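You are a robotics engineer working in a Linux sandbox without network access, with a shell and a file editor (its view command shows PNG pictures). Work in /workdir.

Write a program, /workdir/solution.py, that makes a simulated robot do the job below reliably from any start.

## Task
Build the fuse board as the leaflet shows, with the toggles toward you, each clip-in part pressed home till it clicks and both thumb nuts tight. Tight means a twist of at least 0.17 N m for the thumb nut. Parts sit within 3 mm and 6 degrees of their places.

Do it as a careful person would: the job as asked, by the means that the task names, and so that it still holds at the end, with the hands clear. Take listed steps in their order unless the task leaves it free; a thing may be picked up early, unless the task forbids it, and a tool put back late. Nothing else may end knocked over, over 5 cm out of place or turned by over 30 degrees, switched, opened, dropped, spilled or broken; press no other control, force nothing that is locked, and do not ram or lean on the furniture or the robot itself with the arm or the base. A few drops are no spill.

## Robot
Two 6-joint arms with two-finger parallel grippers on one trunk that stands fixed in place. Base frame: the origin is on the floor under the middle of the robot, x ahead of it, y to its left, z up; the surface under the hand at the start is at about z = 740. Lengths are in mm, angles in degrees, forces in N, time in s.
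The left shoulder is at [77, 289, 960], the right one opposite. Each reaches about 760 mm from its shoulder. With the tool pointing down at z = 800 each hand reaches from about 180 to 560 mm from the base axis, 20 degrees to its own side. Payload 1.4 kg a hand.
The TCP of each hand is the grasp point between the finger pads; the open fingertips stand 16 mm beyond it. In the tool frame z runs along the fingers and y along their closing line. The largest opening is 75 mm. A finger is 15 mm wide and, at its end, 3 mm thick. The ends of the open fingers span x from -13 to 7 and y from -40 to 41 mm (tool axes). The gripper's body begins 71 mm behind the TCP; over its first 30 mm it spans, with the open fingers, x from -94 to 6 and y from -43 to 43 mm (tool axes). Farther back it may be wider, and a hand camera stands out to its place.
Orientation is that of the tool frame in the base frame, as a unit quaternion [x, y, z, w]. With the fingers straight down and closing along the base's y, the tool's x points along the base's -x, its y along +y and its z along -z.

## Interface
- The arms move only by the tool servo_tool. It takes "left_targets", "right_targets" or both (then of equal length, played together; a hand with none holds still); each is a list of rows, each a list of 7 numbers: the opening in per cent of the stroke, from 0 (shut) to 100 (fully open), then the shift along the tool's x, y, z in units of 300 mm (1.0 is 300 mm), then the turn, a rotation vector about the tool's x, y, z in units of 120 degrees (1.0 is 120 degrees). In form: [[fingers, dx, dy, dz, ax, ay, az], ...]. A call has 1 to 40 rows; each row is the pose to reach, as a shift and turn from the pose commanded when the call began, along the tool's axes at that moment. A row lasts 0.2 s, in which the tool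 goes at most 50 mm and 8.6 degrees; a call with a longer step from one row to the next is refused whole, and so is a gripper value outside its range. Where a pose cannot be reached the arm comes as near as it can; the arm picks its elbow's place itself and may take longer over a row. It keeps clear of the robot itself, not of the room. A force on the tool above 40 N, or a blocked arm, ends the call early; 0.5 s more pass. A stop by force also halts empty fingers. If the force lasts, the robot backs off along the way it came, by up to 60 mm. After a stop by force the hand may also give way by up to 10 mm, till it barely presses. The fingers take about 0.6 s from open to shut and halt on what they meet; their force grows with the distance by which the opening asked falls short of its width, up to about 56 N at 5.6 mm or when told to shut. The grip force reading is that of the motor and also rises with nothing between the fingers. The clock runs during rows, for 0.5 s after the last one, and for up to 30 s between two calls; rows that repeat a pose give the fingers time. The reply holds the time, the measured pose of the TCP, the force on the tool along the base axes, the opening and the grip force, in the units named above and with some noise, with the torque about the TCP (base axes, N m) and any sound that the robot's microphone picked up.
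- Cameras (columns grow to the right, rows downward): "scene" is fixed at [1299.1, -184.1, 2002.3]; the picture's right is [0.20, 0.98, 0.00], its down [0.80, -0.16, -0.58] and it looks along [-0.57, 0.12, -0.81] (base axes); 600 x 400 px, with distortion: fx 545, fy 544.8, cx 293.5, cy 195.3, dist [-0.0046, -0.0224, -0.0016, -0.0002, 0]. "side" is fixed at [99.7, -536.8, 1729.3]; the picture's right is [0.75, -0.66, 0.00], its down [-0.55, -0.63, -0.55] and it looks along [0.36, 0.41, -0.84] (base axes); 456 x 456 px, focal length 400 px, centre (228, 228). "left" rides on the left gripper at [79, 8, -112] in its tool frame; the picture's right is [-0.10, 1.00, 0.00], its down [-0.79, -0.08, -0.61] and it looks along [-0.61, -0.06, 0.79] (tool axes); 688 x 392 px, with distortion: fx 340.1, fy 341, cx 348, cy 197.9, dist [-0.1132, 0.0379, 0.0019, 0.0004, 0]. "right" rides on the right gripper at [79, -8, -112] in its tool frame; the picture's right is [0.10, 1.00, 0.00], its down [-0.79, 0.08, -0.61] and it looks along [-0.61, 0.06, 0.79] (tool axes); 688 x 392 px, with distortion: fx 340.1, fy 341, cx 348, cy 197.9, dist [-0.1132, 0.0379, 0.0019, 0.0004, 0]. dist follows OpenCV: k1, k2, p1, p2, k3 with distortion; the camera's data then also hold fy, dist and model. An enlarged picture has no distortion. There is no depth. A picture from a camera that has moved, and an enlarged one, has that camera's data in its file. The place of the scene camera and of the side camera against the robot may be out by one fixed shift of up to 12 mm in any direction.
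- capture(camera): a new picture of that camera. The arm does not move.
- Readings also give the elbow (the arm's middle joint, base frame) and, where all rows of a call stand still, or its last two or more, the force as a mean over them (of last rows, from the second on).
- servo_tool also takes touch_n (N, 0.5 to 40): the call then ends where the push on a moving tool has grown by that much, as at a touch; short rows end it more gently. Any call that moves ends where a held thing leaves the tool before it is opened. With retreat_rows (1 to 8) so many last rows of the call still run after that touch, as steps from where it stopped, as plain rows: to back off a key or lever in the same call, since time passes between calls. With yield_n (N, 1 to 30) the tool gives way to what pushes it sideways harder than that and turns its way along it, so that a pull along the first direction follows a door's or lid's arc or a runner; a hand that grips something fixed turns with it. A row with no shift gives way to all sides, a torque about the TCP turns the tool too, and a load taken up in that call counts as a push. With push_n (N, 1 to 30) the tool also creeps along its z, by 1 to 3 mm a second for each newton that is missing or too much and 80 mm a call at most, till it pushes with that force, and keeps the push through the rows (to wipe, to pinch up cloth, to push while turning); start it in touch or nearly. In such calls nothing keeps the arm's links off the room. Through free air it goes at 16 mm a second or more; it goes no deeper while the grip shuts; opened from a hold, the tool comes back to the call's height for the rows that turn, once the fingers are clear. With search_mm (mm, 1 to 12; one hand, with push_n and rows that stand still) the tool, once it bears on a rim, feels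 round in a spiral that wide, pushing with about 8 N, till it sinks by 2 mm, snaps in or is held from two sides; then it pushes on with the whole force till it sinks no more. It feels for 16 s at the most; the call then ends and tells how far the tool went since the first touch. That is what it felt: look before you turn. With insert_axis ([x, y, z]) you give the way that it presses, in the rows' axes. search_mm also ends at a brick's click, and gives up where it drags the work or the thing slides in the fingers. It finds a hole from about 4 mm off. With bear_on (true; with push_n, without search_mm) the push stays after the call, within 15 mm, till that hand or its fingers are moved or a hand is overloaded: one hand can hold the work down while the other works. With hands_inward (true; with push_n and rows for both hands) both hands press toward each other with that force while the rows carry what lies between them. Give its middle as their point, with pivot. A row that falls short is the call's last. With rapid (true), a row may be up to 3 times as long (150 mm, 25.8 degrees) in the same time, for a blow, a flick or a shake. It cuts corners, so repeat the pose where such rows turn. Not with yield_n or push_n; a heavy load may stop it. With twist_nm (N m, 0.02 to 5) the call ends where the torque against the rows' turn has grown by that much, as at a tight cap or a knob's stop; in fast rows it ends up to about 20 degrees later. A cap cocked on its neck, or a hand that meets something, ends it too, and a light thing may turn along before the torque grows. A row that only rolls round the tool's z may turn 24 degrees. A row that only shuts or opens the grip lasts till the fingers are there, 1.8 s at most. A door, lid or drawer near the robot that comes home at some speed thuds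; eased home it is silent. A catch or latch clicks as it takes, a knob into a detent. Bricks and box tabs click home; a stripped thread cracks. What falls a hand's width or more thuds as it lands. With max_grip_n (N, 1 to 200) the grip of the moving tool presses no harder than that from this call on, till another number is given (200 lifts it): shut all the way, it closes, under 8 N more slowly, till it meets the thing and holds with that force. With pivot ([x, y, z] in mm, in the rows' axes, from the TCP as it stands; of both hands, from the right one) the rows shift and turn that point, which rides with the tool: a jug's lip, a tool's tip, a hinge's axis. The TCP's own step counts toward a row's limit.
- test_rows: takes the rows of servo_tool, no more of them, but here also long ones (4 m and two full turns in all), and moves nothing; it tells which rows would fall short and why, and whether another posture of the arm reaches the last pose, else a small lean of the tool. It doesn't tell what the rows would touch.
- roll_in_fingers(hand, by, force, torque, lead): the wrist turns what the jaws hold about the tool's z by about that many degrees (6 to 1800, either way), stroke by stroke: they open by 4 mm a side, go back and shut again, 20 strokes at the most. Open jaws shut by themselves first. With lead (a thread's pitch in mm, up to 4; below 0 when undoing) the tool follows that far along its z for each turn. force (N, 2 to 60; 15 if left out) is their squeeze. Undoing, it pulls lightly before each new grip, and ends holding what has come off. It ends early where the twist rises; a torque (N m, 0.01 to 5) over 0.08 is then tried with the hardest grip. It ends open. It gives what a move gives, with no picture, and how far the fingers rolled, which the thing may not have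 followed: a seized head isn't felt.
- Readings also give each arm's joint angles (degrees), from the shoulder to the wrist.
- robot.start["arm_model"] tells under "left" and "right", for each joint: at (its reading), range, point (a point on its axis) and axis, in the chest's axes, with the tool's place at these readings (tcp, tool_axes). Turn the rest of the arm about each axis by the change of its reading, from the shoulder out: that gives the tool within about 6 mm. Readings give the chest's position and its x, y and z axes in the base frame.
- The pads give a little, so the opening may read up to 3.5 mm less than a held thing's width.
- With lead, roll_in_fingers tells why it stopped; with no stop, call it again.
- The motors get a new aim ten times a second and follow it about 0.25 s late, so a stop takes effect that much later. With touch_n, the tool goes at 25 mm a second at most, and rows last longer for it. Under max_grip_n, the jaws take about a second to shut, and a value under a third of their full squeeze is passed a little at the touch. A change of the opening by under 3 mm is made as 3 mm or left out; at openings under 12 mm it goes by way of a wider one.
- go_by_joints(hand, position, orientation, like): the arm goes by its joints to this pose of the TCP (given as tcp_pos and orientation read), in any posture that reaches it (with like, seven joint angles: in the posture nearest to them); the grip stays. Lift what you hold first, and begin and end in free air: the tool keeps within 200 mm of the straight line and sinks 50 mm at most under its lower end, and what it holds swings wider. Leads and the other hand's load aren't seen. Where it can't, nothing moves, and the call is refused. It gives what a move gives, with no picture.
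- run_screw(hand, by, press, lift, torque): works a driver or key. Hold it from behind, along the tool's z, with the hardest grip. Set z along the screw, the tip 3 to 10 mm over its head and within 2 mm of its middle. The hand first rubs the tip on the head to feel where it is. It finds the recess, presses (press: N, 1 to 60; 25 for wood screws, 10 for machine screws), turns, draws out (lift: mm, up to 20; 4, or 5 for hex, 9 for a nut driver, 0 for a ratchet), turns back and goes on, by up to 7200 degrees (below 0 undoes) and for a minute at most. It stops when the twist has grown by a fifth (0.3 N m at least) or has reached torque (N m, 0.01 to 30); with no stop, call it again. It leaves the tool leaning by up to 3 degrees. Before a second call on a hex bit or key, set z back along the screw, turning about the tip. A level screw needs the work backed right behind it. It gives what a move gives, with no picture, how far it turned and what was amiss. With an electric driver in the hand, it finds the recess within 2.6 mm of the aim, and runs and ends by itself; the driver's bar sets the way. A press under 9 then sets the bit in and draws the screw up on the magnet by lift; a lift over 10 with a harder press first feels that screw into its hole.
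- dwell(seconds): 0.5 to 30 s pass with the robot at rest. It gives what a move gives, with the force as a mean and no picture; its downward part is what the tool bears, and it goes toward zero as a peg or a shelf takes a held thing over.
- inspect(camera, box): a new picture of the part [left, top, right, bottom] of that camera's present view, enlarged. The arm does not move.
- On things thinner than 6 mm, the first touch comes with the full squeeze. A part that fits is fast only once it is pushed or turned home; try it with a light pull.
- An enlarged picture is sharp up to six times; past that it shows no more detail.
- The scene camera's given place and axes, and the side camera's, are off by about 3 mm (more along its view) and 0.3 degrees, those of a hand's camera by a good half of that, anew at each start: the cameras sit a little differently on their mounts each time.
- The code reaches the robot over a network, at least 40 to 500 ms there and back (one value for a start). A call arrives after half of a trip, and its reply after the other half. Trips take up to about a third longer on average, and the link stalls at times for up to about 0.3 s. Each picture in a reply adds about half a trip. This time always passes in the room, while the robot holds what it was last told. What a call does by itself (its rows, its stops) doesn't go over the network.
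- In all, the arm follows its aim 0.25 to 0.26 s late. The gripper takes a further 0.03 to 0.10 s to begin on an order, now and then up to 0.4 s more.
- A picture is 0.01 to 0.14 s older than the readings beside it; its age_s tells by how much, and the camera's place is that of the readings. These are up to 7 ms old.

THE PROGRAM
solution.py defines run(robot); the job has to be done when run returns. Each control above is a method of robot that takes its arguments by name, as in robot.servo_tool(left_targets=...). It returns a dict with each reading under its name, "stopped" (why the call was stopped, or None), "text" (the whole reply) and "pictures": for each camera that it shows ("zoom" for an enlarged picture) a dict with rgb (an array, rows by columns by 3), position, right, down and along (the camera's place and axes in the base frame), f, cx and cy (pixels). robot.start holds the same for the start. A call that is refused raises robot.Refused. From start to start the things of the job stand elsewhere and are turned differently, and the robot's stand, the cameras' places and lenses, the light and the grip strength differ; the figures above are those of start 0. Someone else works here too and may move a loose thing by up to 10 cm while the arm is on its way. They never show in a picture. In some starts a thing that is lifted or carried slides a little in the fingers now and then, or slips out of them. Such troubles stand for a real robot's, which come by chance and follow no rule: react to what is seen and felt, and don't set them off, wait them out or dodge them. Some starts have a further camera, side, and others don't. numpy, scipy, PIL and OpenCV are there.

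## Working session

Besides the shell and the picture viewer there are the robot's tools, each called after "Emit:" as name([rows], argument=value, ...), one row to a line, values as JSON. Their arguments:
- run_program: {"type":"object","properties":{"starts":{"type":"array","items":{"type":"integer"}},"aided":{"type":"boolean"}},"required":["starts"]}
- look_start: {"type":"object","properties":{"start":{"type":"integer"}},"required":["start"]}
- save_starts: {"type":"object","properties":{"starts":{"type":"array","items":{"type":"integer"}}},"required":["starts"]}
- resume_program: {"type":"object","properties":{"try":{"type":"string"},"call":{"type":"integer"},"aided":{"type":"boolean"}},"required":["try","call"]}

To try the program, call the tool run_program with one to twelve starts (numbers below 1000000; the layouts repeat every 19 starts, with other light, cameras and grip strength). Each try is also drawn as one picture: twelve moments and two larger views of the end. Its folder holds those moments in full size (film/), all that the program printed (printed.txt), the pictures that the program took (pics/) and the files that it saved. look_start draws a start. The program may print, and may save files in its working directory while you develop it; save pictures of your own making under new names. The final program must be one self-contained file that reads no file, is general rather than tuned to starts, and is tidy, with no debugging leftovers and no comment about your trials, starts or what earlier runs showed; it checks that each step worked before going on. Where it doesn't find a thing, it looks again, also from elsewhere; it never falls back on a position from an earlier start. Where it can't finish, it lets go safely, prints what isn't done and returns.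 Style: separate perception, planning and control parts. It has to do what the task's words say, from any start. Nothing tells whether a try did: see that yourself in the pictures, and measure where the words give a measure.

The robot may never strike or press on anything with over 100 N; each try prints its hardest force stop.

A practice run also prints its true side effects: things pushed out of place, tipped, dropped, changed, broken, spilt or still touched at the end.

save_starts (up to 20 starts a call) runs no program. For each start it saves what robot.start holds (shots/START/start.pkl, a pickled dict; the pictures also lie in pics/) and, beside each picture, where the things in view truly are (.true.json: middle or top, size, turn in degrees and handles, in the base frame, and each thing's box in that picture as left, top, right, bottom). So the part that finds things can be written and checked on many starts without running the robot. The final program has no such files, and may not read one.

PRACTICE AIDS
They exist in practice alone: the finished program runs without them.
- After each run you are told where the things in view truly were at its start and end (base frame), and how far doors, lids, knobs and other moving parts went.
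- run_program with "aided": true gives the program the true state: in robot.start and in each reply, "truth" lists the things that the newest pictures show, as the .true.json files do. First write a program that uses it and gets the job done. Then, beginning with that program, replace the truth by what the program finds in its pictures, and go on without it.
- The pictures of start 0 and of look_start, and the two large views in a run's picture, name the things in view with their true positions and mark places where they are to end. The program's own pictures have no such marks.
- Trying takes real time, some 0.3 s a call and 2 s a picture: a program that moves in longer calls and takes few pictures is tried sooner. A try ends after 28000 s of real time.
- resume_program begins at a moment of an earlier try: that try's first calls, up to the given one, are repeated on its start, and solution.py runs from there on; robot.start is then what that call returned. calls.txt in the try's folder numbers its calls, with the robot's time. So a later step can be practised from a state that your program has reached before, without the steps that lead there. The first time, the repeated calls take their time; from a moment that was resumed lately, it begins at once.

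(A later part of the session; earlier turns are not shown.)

```bash
cd /workdir; cat src/60_planning.py
```

```text
# ======================================================================================
# Planning: room, routes and viewpoints
# ======================================================================================

FINGER_GAP = 6          # between each open finger and the part
ROUTE_ROOM = 22
TABLE_FRICTION = .7
NUT_WIDTH, NUT_OPENING = 24, 39


def gaps(points, obstacles, limit):
    """How far points are from some placed shapes, up to a limit."""
    flat = points.reshape(-1, 3)
    result = np.full(len(flat), float(limit))
    low, high = flat.min(0, initial=1e4), flat.max(0, initial=-1e4)
    for shape, frame in obstacles:
        corners = apply(frame, shape.corners)
        start, end = corners.min(0) - limit, corners.max(0) + limit
        if np.all(start < high) and np.all(end > low):
            near = np.nonzero(flat[:, 2] < end[2])[0]
            for axis in (1, 0):
                near = near[(flat[near, axis] > start[axis]) & (flat[near, axis] < end[axis])]
            result[near] = np.minimum(result[near], shape.gaps(apply(inverse(frame), flat[near]), limit))
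    return result.reshape(points.shape[:-1])


def clearances(arm, postures, openings, obstacles, limit, load=None):
    """The room round an arm in each of some postures, with each of its openings and any points that it carries."""
    result = np.zeros(len(postures))
    openings = np.broadcast_to(openings, (len(postures), np.shape(openings)[-1]))
    for start in range(0, len(postures), 100):
        chunk = slice(start, start + 100)
        frames = arm.model.frames(postures[chunk])
        points = [hand_points(frames[:, 6], column) for column in openings[chunk].T]
        room = [HAND_ROOM] * len(points) + [np.full(len(skin), 8) for _, skin in LINK_POINTS]
        points += [apply(frames[:, index], skin) for index, skin in LINK_POINTS]
        if load is not None:
            points, room = points + [apply(frames[:, 6], load)], room + [np.zeros(len(load))]
        points = np.concatenate(points, 1)
        result[chunk] = (np.minimum(gaps(points, obstacles + arm.keep_out, limit + 8), 3 * (points[..., 2] - TABLE - 1.2)) - np.concatenate(room)).min(1)
    return np.minimum(result, limit)


def posture_costs(arm, postures):
    """Postures near a joint's limit cost more, those beyond it without end."""
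    margins = arm.model.margins(postures)
    return np.where(margins.min(-1) > 2.5, np.sum(np.clip(1 - margins / [14, 14, 14, 14, 14, 14], 0, 1) ** 2, -1) * 2
                    + np.clip(1 - (postures[..., 2] - 25) / 45, 0, 1) ** 2 * 4, np.inf)


def failure_costs(arm, tools):
    """Tool poses like those at which a move has just failed cost more."""
    marks = np.diag([30, 0, -30])
    distances = [np.sum((apply(tools, marks) - apply(failed, marks)) ** 2, (-2, -1)) for failed in arm.failures]
    return 4 * np.sum(np.exp(-np.array(distances) / 600), 0)


def boxed(things, margin):
    """Boxes round some placed shapes, with a margin."""
    return [(Shape([box(DARK, *zip(shape.low - margin, shape.high + margin))]), frame) for shape, frame in things]


def plan_route(arm, start, goal, opening, obstacles, load=None):
    """Postures that lead from one posture to another with room to spare."""
    def room_along(path):
        dense = np.vstack([np.linspace(a, b, int(np.abs(b - a).max() / 3) + 2) for a, b in zip(path, path[1:])])
        away = [np.abs(dense - end).max(1) for end in (start, goal)]
        needed = np.minimum(ROUTE_ROOM, np.minimum(*(room - 3 + .7 * far for room, far in zip(ends, away))))
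        return np.min(clearances(arm, dense, [opening], obstacles, ROUTE_ROOM, load) - needed)

    def raised(posture, height):
        return arm.model.solve(shift(height * Z) @ arm.model.tool(posture))

    ends = clearances(arm, np.array([start, goal]), [opening], obstacles, ROUTE_ROOM, load)
    paths = [[]] + [[raised(start, height), raised(goal, height)] for height in (30, 70, 120)]
    paths += [[start + lift, goal + lift] for lift in np.outer((8, 16, 28), [0, -1, .3, .3, 0, 0])]
    random = np.random.default_rng(0)
    for spread in np.linspace(8, 35, 60):
        detour = random.normal(size=6) * spread - [0, spread, 0, 0, 0, 0]
        paths.append([start + share * (goal - start) + detour for share in random.uniform((0, .6), (.4, 1))])
    best, most = None, -12
    for path in paths:
        if all(arm.model.margins(via).min() > 1 for via in path):
            room = room_along([start, *path, goal])
            if room > most:
                best, most = path, room
            if room >= 0:
                break
    if best is None:
        raise Trouble(f'the {arm.name} arm finds no free way')
    return [*best, goal]


def plan_approach(arm, tool, opening, obstacles, ways=None, load=None):
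    """A pose in the clear from which a straight move leads to a tool pose: along the tool, from above, or between."""
    ways = unit(np.linspace(-tool[:3, 2], Z, 4)) if ways is None else ways
    lengths = np.arange(8, 121, 8)
    starts = pose(tool[:3, :3], tool[:3, 3] + lengths[:, None, None] * ways).reshape(-1, 4, 4)
    postures = arm.model.solve(starts)
    costs, room = posture_costs(arm, postures), np.zeros(len(starts))
    room[np.isfinite(costs)] = clearances(arm, postures[np.isfinite(costs)], [opening], obstacles, 16, load)
    costs, room = costs.reshape(len(lengths), -1), room.reshape(len(lengths), -1)
    tightest = np.minimum.accumulate(np.minimum(room, 6)) if load is None else 6
    costs = np.maximum.accumulate(costs) + 3 * (1 - tightest / 6) ** 2 + 6 * (1 - room / 16) + np.abs(lengths - 40)[:, None] / 50
    if not np.isfinite(costs).any():
        raise Trouble(f'the {arm.name} hand has no straight way in')
    return starts[np.argmin(costs + np.arange(len(ways)) * .1)]


def plan_viewpoint(arm, target, distance, obstacles, avoid=(), load=None):
    """A posture from which the hand's camera has a free sight of a point, from a side not yet used."""
    toward = heading(target[:2] - (60, 300 * arm.side))
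    yaws, leans, stretches = (grid.ravel() for grid in np.meshgrid(np.arange(-100, 101, 20), np.arange(-24, 49, 12), (1, 1.2, 1.5, 1.9, 2.4)))
    turns = pointing_down(toward + yaws, leans)
    eye, sight = CAMERA_MOUNTS[arm.side][:3, 3], rot_y(-22) @ Z
    tools = pose(turns, target - (turns @ (eye + np.outer(distance * stretches, sight))[..., None])[..., 0])
    postures = arm.model.solve(tools)
    costs = posture_costs(arm, postures) + 3 * (stretches - 1) + (leans / 30) ** 2 + norm(postures - arm.joints) / 80
    eyes = tools[:, :3, 3] + turns @ eye
    for used in avoid:
        costs += 6 * np.clip(1 - angle_between(eyes - target, used - target) / 45, 0, 1)
    best = np.isfinite(costs)
    room = clearances(arm, postures[best], [arm.opening], obstacles, 30, load)
    lines = target + np.linspace(.1, 1, 30)[:, None, None] * (eyes[best] - target)
    hidden = gaps(lines, obstacles, 5).min(0) < 4
    costs = costs[best] + 4 * hidden + np.where(room > 18, (30 - room) / 12, np.inf)
    if not np.isfinite(costs).any():
        raise Trouble(f'the {arm.name} camera has no viewpoint')
    return postures[best][costs.argmin()]


# ======================================================================================
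# Planning: grips, and how a part gets to its seat
# ======================================================================================

PAD = np.array([(x, 0, z) for z in range(-3, 16, 2) for x in range(5, -24, -2) if x > -6.5 - (16 - z) * .84])


@dataclass
class Grips:
    """Tool poses in a part's frame, the widths that they hold and what speaks against each."""
    tools: np.ndarray
    widths: np.ndarray
    costs: np.ndarray

    def __getitem__(self, index):
        return Grips(self.tools[index], self.widths[index], self.costs[index])

    def for_pressing(self):
        """The same grips, dearer the more a push down on the part would turn it in the fingers."""
        levers = np.sum(apply(self.tools, [(-1, 0, 10)])[:, 0] * np.cross(self.tools[:, :3, 1], Z), 1)
        return Grips(self.tools, self.widths, self.costs + (levers / 7) ** 2)


@functools.cache
def grips_of(kind):
    turns = (rot_y(np.arange(0, 360, 7.5))[:, None] @ rot_z([0, 180])).reshape(-1, 3, 3)
    fingers = np.vstack([solid.skin(12) for solid in finger_solids(1, 0)])
    found = []
    for faces in kind.faces:
        half = np.array(faces.half)
        spots = [np.linspace(-extent, extent, min(9, int(extent / 2) * 2 + 1)) * (extent > 3) for extent in half + [0, 1]]
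        spots[1] = np.r_[spots[1], [-half[1] - 2.2, half[1] + 2.2] if half[1] < 7.5 else []]
        tools = pose(turns[:, None], [(u, 0, v) for u in spots[0] for v in spots[1]]).reshape(-1, 4, 4) @ shift(1, 0, -9)
        pads = apply(tools, PAD)[..., ::2]
        touching = np.prod(np.clip((half - np.abs(pads)) / 3, 0, 1), -1)
        areas = 4 * touching.sum(1) * max(1, 8 / half[0])
        axes = pose(np.c_[faces.along, faces.across, np.cross(faces.along, faces.across)], faces.centre)
        middles = np.einsum('nk,nkc->nc', touching, pads) / (touching.sum(1)[:, None] + 1e-9)
        levers = np.abs(middles - apply(inverse(axes), kind.shape.middle)[::2]) / np.maximum(half, 12)
        keep = areas > (13 if half[1] < 7.5 and kind.weight < 1 else 24)
        tools, costs = axes @ tools[keep], 60 / areas[keep] + levers[keep] ** 2 @ [1, .2]
        points = np.vstack([(fingers + [0, faces.width / 2 + 3, 0]) * [1, s, 1] for s in (1, -1)] + [HAND_POINTS[HAND_SIDES == 0]])
        room = np.concatenate([kind.hull.gaps(apply(chunk, points).reshape(-1, 3), 4).reshape(len(chunk), -1).min(1)
                               for chunk in np.array_split(tools, 8)])
        found.append((tools[room > 2], np.full(np.sum(room > 2), faces.width), costs[room > 2]))
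    return Grips(*map(np.concatenate, zip(*found)))


def reaching_costs(arm, tools):
    """The postures for some grips from above with fairly level fingers, and what each costs before obstacles are counted."""
    level = (np.abs(tools[..., 2, 1]) < .42) & (tools[..., 2, 2] < -.25)
    postures = np.full(level.shape + (6,), np.nan)
    postures[level] = arm.model.solve(tools[level])
    lowest = (tools[..., 2, :3] @ hand_shape(STROKE).corners[-8:].T).min(-1) + tools[..., 2, 3]
    costs = posture_costs(arm, postures) + 1.5 * (1 + tools[..., 2, 2]) + 30 * tools[..., 2, 1] ** 2 + (postures[..., 4] / 90 - 1) ** 2
    return postures, np.where(level & (lowest > TABLE + 8) & np.isfinite(costs), costs, np.inf)


def holding_costs(arm, grips, frames, obstacles):
    """What each grip costs an arm with the part at each of some poses. A grip already made may be a tighter fit."""
    tools = frames[:, None] @ grips.tools
    postures, costs = reaching_costs(arm, tools)
    able = np.isfinite(costs + grips.costs)
    lifted = posture_costs(arm, arm.model.solve(shift(20 * Z) @ tools[able]))
    costs[able] += np.maximum(lifted - posture_costs(arm, postures[able]), 0) / 2 + failure_costs(arm, tools[able])
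    able &= np.isfinite(costs)
    widths = np.broadcast_to(grips.widths, able.shape)[able]
    room = clearances(arm, postures[able], np.add.outer(widths, [-3, 2 * FINGER_GAP]), obstacles, 6)
    costs[able] += np.where(room > (-1 if arm.held else 1), 3 * (1 - room / 6) ** 2, np.inf)
    return costs + grips.costs


@dataclass
class Move:
    """Take a part with one arm and grip, then seat it, set it down or hand it to the other arm's grip; or drag it, or screw it down."""
    cost: float
    action: str
    arm: object
    grip: Grips
    start: np.ndarray
    goal: np.ndarray
    second_grip: Grips = None


def cheapest(moves):
    return min(filter(None, moves), key=lambda move: move.cost, default=None)


class Options:
    """The grips with which one arm can hold a part at a pose, each with the best of the part's equal turns."""

    def __init__(self, arm, grips, frames, costs):
        self.arm, self.index = arm, np.nonzero(np.isfinite(costs.min(0)))[0]
        self.grips = Grips(grips.tools, grips.widths, costs.min(0))[self.index]
        self.frames = frames[costs.argmin(0)][self.index]

    @classmethod
    def at(cls, arm, kind, grips, frame, obstacles):
        return cls(arm, grips, frame @ kind.twins, holding_costs(arm, grips, frame @ kind.twins, obstacles))

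    @classmethod
    def held(cls, arm):
        return cls(arm, Grips(arm.hold[None], np.array([arm.width + 1]), np.zeros(1)), arm.held.frame[None], np.zeros((1, 1)))


def pressing_costs(arm, grips, frames):
    """A push costs more the farther the soft joints give under it."""
    postures = np.nan_to_num(arm.model.solve(frames[:, None] @ grips.tools))
    slopes = levers(arm.side, arm_frames(arm.side, postures), frames[:, None, :3, 3])
    return (norm(np.sum(slopes * slopes[..., 2:] / JOINT_STIFFNESS[:, None], -2)) / 5) ** 2


def seating_costs(arm, kind, grips, seat, obstacles):
    costs = holding_costs(arm, grips.for_pressing(), seat @ kind.twins, obstacles)
    if kind is NUT:
        return costs + 20 / np.maximum(np.sum(costs < costs.min(0) + 2, 0), 1)
    return costs + pressing_costs(arm, grips, seat @ kind.twins) * (kind is not HOOD)


def plan_direct(kind, taking, seat, obstacles):
    grips = taking.grips
    costs = seating_costs(taking.arm, kind, grips, seat, obstacles)
    if np.isfinite(costs).any():
        twin, best = np.unravel_index(costs.argmin(), costs.shape)
        return Move(costs[twin, best], 'seat', taking.arm, grips[best], taking.frames[best], seat @ kind.twins[twin])


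def plan_station(kind, taking, seating, stations, obstacles):
    """Set the part down where a grip that can seat it is to be had."""
    legs, bound = (taking, seating), np.zeros(len(stations))
    for leg in legs:
        some = leg.grips[np.argsort(leg.grips.costs)[::len(leg.grips.costs) // 150 + 1]]
        bound += (reaching_costs(leg.arm, stations[:, None] @ some.tools)[1] + some.costs).min(1, initial=np.inf)
    moves = []
    for station in stations[np.argsort(bound)[:min(24, np.isfinite(bound).sum())]]:
        down, up = (holding_costs(leg.arm, leg.grips, station[None], obstacles)[0] for leg in legs)
        best = down.argmin()
        if np.isfinite(down[best] + up.min()):
            moves.append(Move(down[best] + up.min() + 1, 'set down', taking.arm, taking.grips[best], taking.frames[best], station))
        if len(moves) == 4:
            break
    return cheapest(moves)


HANDOVER_POSES = pose(Rotation.random(1200, random_state=0).as_matrix()[:, None],
                      [(340, 0, 940), (410, 0, 940), (380, 80, 960), (380, -80, 960)]).reshape(-1, 4, 4)
DRAWN_BACK = shift(0, 0, -45)


def hands_room(first, second):
    """The room between two hands on one part while either opens and draws back."""
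    room = np.inf
    for still, moving in ((first, second), (second, first)):
        points = np.vstack([hand_points(inverse(still.tools) @ moving.tools @ shift(0, 0, -back), moving.widths + gap)
                            for back, gap in ((0, 0), (0, 2 * FINGER_GAP), (25, 2 * FINGER_GAP))])
        room = min(room, np.min(hand_shape(round(still.widths)).gaps(points, 20) - np.tile(HAND_ROOM, 3)))
    return room


def plan_handover(kind, taking, seating, obstacles):
    """Pass the part through the air to a grip of the other arm that can seat it."""
    def marks(grips):
        return apply(grips.tools, [(0, 0, 12), (-12, 0, -5), (-30, 0, -30), (-50, 0, -90), (84, 0, -118)]).swapaxes(0, 1)

    apart = np.array([norm(a[:, None] - b) for a, b in zip(marks(taking.grips), marks(seating.grips))])
    crowding = np.clip(1 - apart / np.array([28, 45, 90, 180, 110])[:, None, None], 0, 1)
    totals = taking.grips.costs[:, None] + seating.grips.costs + 12 * np.sum(crowding ** 2, 0)
    totals += np.random.default_rng(0).uniform(0, .6, totals.shape)
    moves = []
    for pair in np.argsort(totals, axis=None)[:400]:
        given, taken = np.unravel_index(pair, totals.shape)
        holds = ((taking.arm, taking.grips[given]), (seating.arm, seating.grips[taken]))
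        room = hands_room(holds[0][1], holds[1][1])
        if room < 7:
            continue
        frames = HANDOVER_POSES @ shift(-kind.shape.middle)
        postures = [arm.model.solve(frames @ grip.tools) for arm, grip in holds]
        costs = sum(posture_costs(arm, joints) + posture_costs(arm, arm.model.solve(frames @ grip.tools @ DRAWN_BACK))
                    + failure_costs(arm, frames @ grip.tools) + norm((joints - arm.home) / [90, 90, 90, 150, 90, 150]) ** 2 / 2
                    for (arm, grip), joints in zip(holds, postures))
        for best in np.argsort(costs)[:min(5, np.isfinite(costs).sum())]:
            links = [arm.model.body(joints[best], STROKE)[:-1] for (arm, _), joints in zip(holds, postures)]
            if all(clearances(arm, joints[best][None], [STROKE], obstacles + other, 25)[0] >= 25
                   for (arm, _), joints, other in zip(holds, postures, links[::-1])):
                cost = holds[0][1].costs + holds[1][1].costs + costs[best] + 25 / room
                moves.append(Move(cost, 'hand over', taking.arm, holds[0][1], taking.frames[given], frames[best], holds[1][1]))
                break
        if len(moves) == 30:
            break
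    return cheapest(moves)


def free_stations(kind, area, obstacles):
    """Poses in which a part can lie by itself in an area of the table."""
    near, side = area[0, 0] + kind.shape.radius * .7 + 30, min(kind.shape.radius + 50, 140)
    spots = np.array([(x, y, TABLE) for x in np.arange(max(near, 240), 620, 35) for y in np.arange(area[1, 0] + side, area[1, 1] - side, 35)])
    spots = spots[norm(np.abs(spots[:, :2]) - (60, 300)) < 560]
    room = gaps(spots + 5 * Z, obstacles, 120)
    chosen = []
    for spot in spots[np.argsort(-room)][:np.sum(room > kind.shape.radius * .6 + 12)]:
        if all(norm(spot - other) > 65 for other in chosen):
            chosen.append(spot)
    yaws = range(0, 360, 15) if len(kind.twins) < 3 else range(0, 360, 30)
    stations = np.array([pose(rot_z(yaw), spot) @ rest for spot in chosen[:16] for yaw in yaws for rest in kind.rests]).reshape(-1, 4, 4)
    return stations[gaps(apply(stations, kind.skin), obstacles, 20).min(1, initial=20) > 15]


def plan_move(kind, takings, arms, seat, area, obstacles):
    """The cheapest next move toward a seat, or none."""
    takings = [taking for taking in takings if len(taking.frames)]
    moves = [plan_direct(kind, taking, seat, obstacles) for taking in takings]
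    if takings and not any(move and move.cost < 6 for move in moves):
        seatings = [Options(arm, grips_of(kind), seat @ kind.twins, seating_costs(arm, kind, grips_of(kind), seat, obstacles)) for arm in arms]
        stations = free_stations(kind, area, obstacles)
        for taking, seating in itertools.product(takings, (seating for seating in seatings if len(seating.frames))):
            moves.append(plan_station(kind, taking, seating, stations, obstacles))
            if taking.arm is not seating.arm and kind.shape.radius > 35:
                moves.append(plan_handover(kind, taking, seating, obstacles))
    return cheapest(moves)


def plan_aside(kind, takings, area, obstacles, keep_free=()):
    """Set a part down where there is room, lying as it does if that can be done. One that is held too low may drop a little."""
    stations, moves = free_stations(kind, area, [*obstacles, *keep_free]), []
    for taking in (taking for taking in takings if len(taking.frames)):
        choices = [stations[(stations[:, 2, :3] @ taking.frames[0, 2, :3]) > .9], stations]
        choices += [shift(height * Z) @ stations for height in (5, 12) if taking.arm.held]
        moves.append(next(filter(None, (plan_station(kind, taking, taking, choice, obstacles) for choice in choices)), None))
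    return cheapest(moves)


def finger_rests(kind, frame, turns):
    """Tool poses in which the shut fingers lie on a part, where they touch it, and how their height changes with their place."""
    corners = apply(frame, kind.hull.corners)
    low, high = corners.min(0)[:2], corners.max(0)[:2]
    relief = Relief([(kind.hull, frame)], np.c_[low, high], max(.5, kind.shape.radius / 100))
    places = np.random.default_rng(0).uniform(low - 15, high + 15, (700, 2))
    finger = finger_solids(1, 0)[0].skin(2.5) - FINGERTIP * Z
    finger = finger[finger[:, 1] > 2.9]
    nudges = np.array([(0, 0), (1, 0), (0, 1), (-1, 0), (0, -1)]) * (3.5 + kind.shape.radius / 40)
    found = []
    for turn in turns:
        points = np.vstack([finger, finger * [1, -1, 1]]) @ turn.T
        heights = relief.at(places[:, None] + nudges[:, None, None] + points[:, :2]) - points[:, 2]
        tips, height = np.c_[places, heights[0].max(1)], heights.max(2)
        even = np.abs(height[1:3] + height[3:] - 2 * height[0]).max(0) < 1.5
        good = even & (height[0] + points[:, 2].min() > TABLE + 3)
        slopes = (height[1:3] - height[3:]).T / 2 / nudges.max()
        found.append([values[good] for values in (pose(turn, tips - FINGERTIP * turn[:, 2]), tips + points[heights[0].argmax(1)], slopes)])
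    return map(np.concatenate, zip(*found))


def dragging_costs(kind, frame, touches, slopes, way):
    """What speaks against pulling a part some way at each touch: that the fingers slip, or that it tips."""
    force = TABLE_FRICTION * way - Z
    slant = angle_between(np.c_[slopes, -np.ones(len(slopes))], force)
    corners = apply(frame, kind.hull.corners)
    edges = ConvexHull(corners[corners[:, 2] < corners[:, 2].min() + 2, :2]).equations
    aims = touches + (touches[:, 2:] - TABLE) * force
    footing = -np.max(aims[:, :2] @ edges[:, :2].T + edges[:, 2], 1)
    return np.where((slant < 36) & (footing > 3), (slant / 14) ** 2 - np.minimum(footing, 10) / 2, np.inf)


def plan_drag(kind, frame, arm, obstacles):
    """Slide a part nearer to an arm's shoulder under its shut fingers, which lie on its top or reach over an edge."""
    middle = apply(frame, kind.shape.middle)
    outward = (middle - (60, 300 * arm.side, 0)) * (1, 1, 0)
    turns = pointing_down(heading(outward), np.arange(0, 66, 5))[:, None] @ rot_z([-110, -90, -60, 0, 60, 90, 110])
    tools, touches, slopes = finger_rests(kind, frame, turns.reshape(-1, 3, 3))
    costs = posture_costs(arm, arm.model.solve(tools)) + posture_costs(arm, arm.model.solve(shift(20 * Z) @ tools)) / 2
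    costs += failure_costs(arm, tools) + 2 * (1 + tools[:, 2, 2]) + 3 * (norm(touches - middle) / kind.shape.radius) ** 2

    def fitting(chosen, slide):
        postures = arm.model.solve(shift(slide + 5 * Z) @ tools[chosen])
        able = np.isfinite(posture_costs(arm, postures))
        able[able] = clearances(arm, postures[able], [0], obstacles + [(kind.hull, shift(slide) @ frame)], 4) > 1.5
        return chosen[able]

    starts = np.argsort(costs)[:np.isfinite(costs).sum()]
    starts = fitting(starts[::len(starts) // 900 + 1], 0 * Z)
    slides = (np.arange(30, 151, 30)[:, None, None] * (rot_z(np.arange(-90, 91, 10)) @ -unit(outward))).reshape(-1, 3)
    gains = norm(outward) - np.maximum(norm(outward + slides), 520) - .05 * norm(slides)
    skin, best = apply(frame, kind.skin), None
    needed = min(gaps(skin, obstacles, 14).min() - 1, 12)
    for slide, gain in zip(slides[gains > 8], gains[gains > 8]):
        totals = costs[starts] + dragging_costs(kind, frame, touches[starts], slopes[starts], unit(slide)) + 40 - 3 * np.log(gain)
        order, steps = np.argsort(totals)[:min(40, np.sum(totals < (best.cost if best else 43)))], np.linspace(0, slide, 7)[1:]
        if len(order) and gaps(skin + steps[:, None], obstacles, 14).min() > needed:
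            for index in functools.reduce(fitting, steps[1::2], starts[order])[:1]:
                best = Move(totals[starts == index][0], 'drag', arm, Grips(inverse(frame) @ tools[index], 0, 0), frame, shift(slide) @ frame)
    return best


def way_to(part):
    """The strip of table between a part and the nearer shoulder, as an obstacle."""
    inward = (60, 300 * np.sign(part.middle[1])) - part.middle[:2]
    half = part.kind.shape.radius + 30
    return Shape([box(WOOD, (-half, half + 150), max(half, 110), (0, 100))]), pose(rot_z(heading(inward)), (*part.middle[:2], TABLE))


# ======================================================================================
# Planning: the way into a seat. The arms are less exact than the seats are wide, so a part
# goes in tilted and a little short, is pushed against its guides, and only then is levelled.
# A way is a list of poses relative to the seat, each with a force, in the board's axes.
# ======================================================================================

def way_in(corner, tilt, short, height=0, run=14):
    """The way on which one corner leads; the part meets its guides at some height over the seat."""
    tilted = shift(height * Z) @ shift(corner) @ pose(rotation(tilt)) @ shift(-np.array(corner))
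    short = np.r_[short, 0]
    push = -4 * unit(short)
    way = [(shift(short + run * Z) @ tilted, 0 * Z), (shift(short) @ tilted, -Z), (tilted, push - 3 * Z), (shift(height * Z), .6 * push - 3 * Z)]
    return way + [(np.eye(4), -4 * Z)] * (height > 0)


def way_onto_rail(side, tilt, first):
    """One foot leads; the part comes down beside its neighbour and keeps against it."""
    (above, _), (landed, down), (tilted, push), (level, _) = way_in((0, 17.8 * side, 2.4), (-side * tilt, 0, 0), (0, 3 * side), run=17)
    if first:
        return [(shift(2 * X) @ above, 0 * Z), (shift(2 * X) @ landed, down), (shift(X) @ tilted, push), (level, -3 * (X + Z))]
    return [(shift(5 * X) @ above, 0 * Z), (above, -1.5 * X), (landed, down - 2 * X), (tilted, push - 2 * X), (level, -3 * (X + Z))]


def ways_in(kind, seat, share):
    """The ways to choose from, with a share of the full tilt."""
    corners = list(itertools.product((-1, 1), (-1, 1)))
    if kind in (BLUE_BAR, GREEN_BAR):
        return [way_in((40 * x, 7 * y, 0), share * np.array([-10 * y, 2 * x, 0]), (-2.5 * x, -2.5 * y)) for x, y in corners]
    if kind is GROMMET:
        return [way_in(10 * way, share * 14 * np.cross(Z, way), -4 * way[:2]) for way in rot_z(np.arange(0, 360, 45)) @ X]
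    if kind is HOOD:
        return [way_in((90.5 * x, -23 * x, 47.5), share * np.array([3.5 * x, x, 0]), (2.5 * x, -2.5 * x), 15.5, 20) for x in (-1, 1)]
    if kind is COVER:
        return [way_in((90.5 * x, 23.5 * y, 0), share * np.array([-5 * y, 1.3 * x, 0]), (2.5 * x, 2.5 * y), 12, 22) for x, y in corners]
    return [way_onto_rail(side, 6 * share, seat[0, 3] < RAIL_ROW[0][1] + 1) for side in (-1, 1)]


def plan_entry(arm, ways, place, tool, obstacles):
    """The way that suits an arm best; the tool's final pose is given relative to the seat's place."""
    costs = []
    for way in ways:
        postures = arm.model.solve(np.array([place @ step @ tool for step, _ in way]))
        cost = posture_costs(arm, postures).max()
        costs.append(cost + np.sum((1 - clearances(arm, postures, [arm.width], obstacles, 6) / 6) ** 2) if np.isfinite(cost) else cost)
    return ways[np.argmin(costs)] if np.isfinite(costs).any() else None


def plan_stroke(arm, frame, hold, obstacles):
    """A nut's poses, five degrees apart, along the longest clockwise turn that an arm gives it with ease."""
    frames = frame @ pose(rot_z(-np.arange(0, 720, 5)))
    postures = arm.model.solve(frames @ hold)
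    costs = posture_costs(arm, postures)
    clear = np.isfinite(costs)
    clear[clear] = clearances(arm, postures[clear], [NUT_WIDTH - 3, NUT_OPENING], obstacles, 3) > 0
    clear &= np.abs(np.diff(postures, axis=0, prepend=postures[:1])).max(1) < 20
    for leeway in (.6, 1.2, 2.5):
        able = clear & (costs < costs.min(initial=9, where=clear) + leeway)
        longest = max((list(run) for good, run in itertools.groupby(range(len(frames)), lambda index: able[index]) if good), key=len, default=[])
        if len(longest) > 12 - leeway:
            return frames[longest[:42]]
    raise Trouble('the thumb nut cannot be turned with this grip')


def plan_turning(arm, seat, obstacles):
    """The grip with which an arm best screws down a nut that sits on its stud."""
    grips, moves = grips_of(NUT), []
    costs = seating_costs(arm, NUT, grips, seat, obstacles).min(0)
    for index in np.argsort(costs)[:min(25, np.isfinite(costs).sum())]:
        with contextlib.suppress(Trouble):
            stroke = plan_stroke(arm, seat, grips.tools[index], obstacles)
            cost = costs[index] + 30 / len(stroke) + failure_costs(arm, seat @ grips.tools[index])
            moves.append(Move(cost, 'screw down', arm, grips[index], seat, seat))
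    return cheapest(moves)
```

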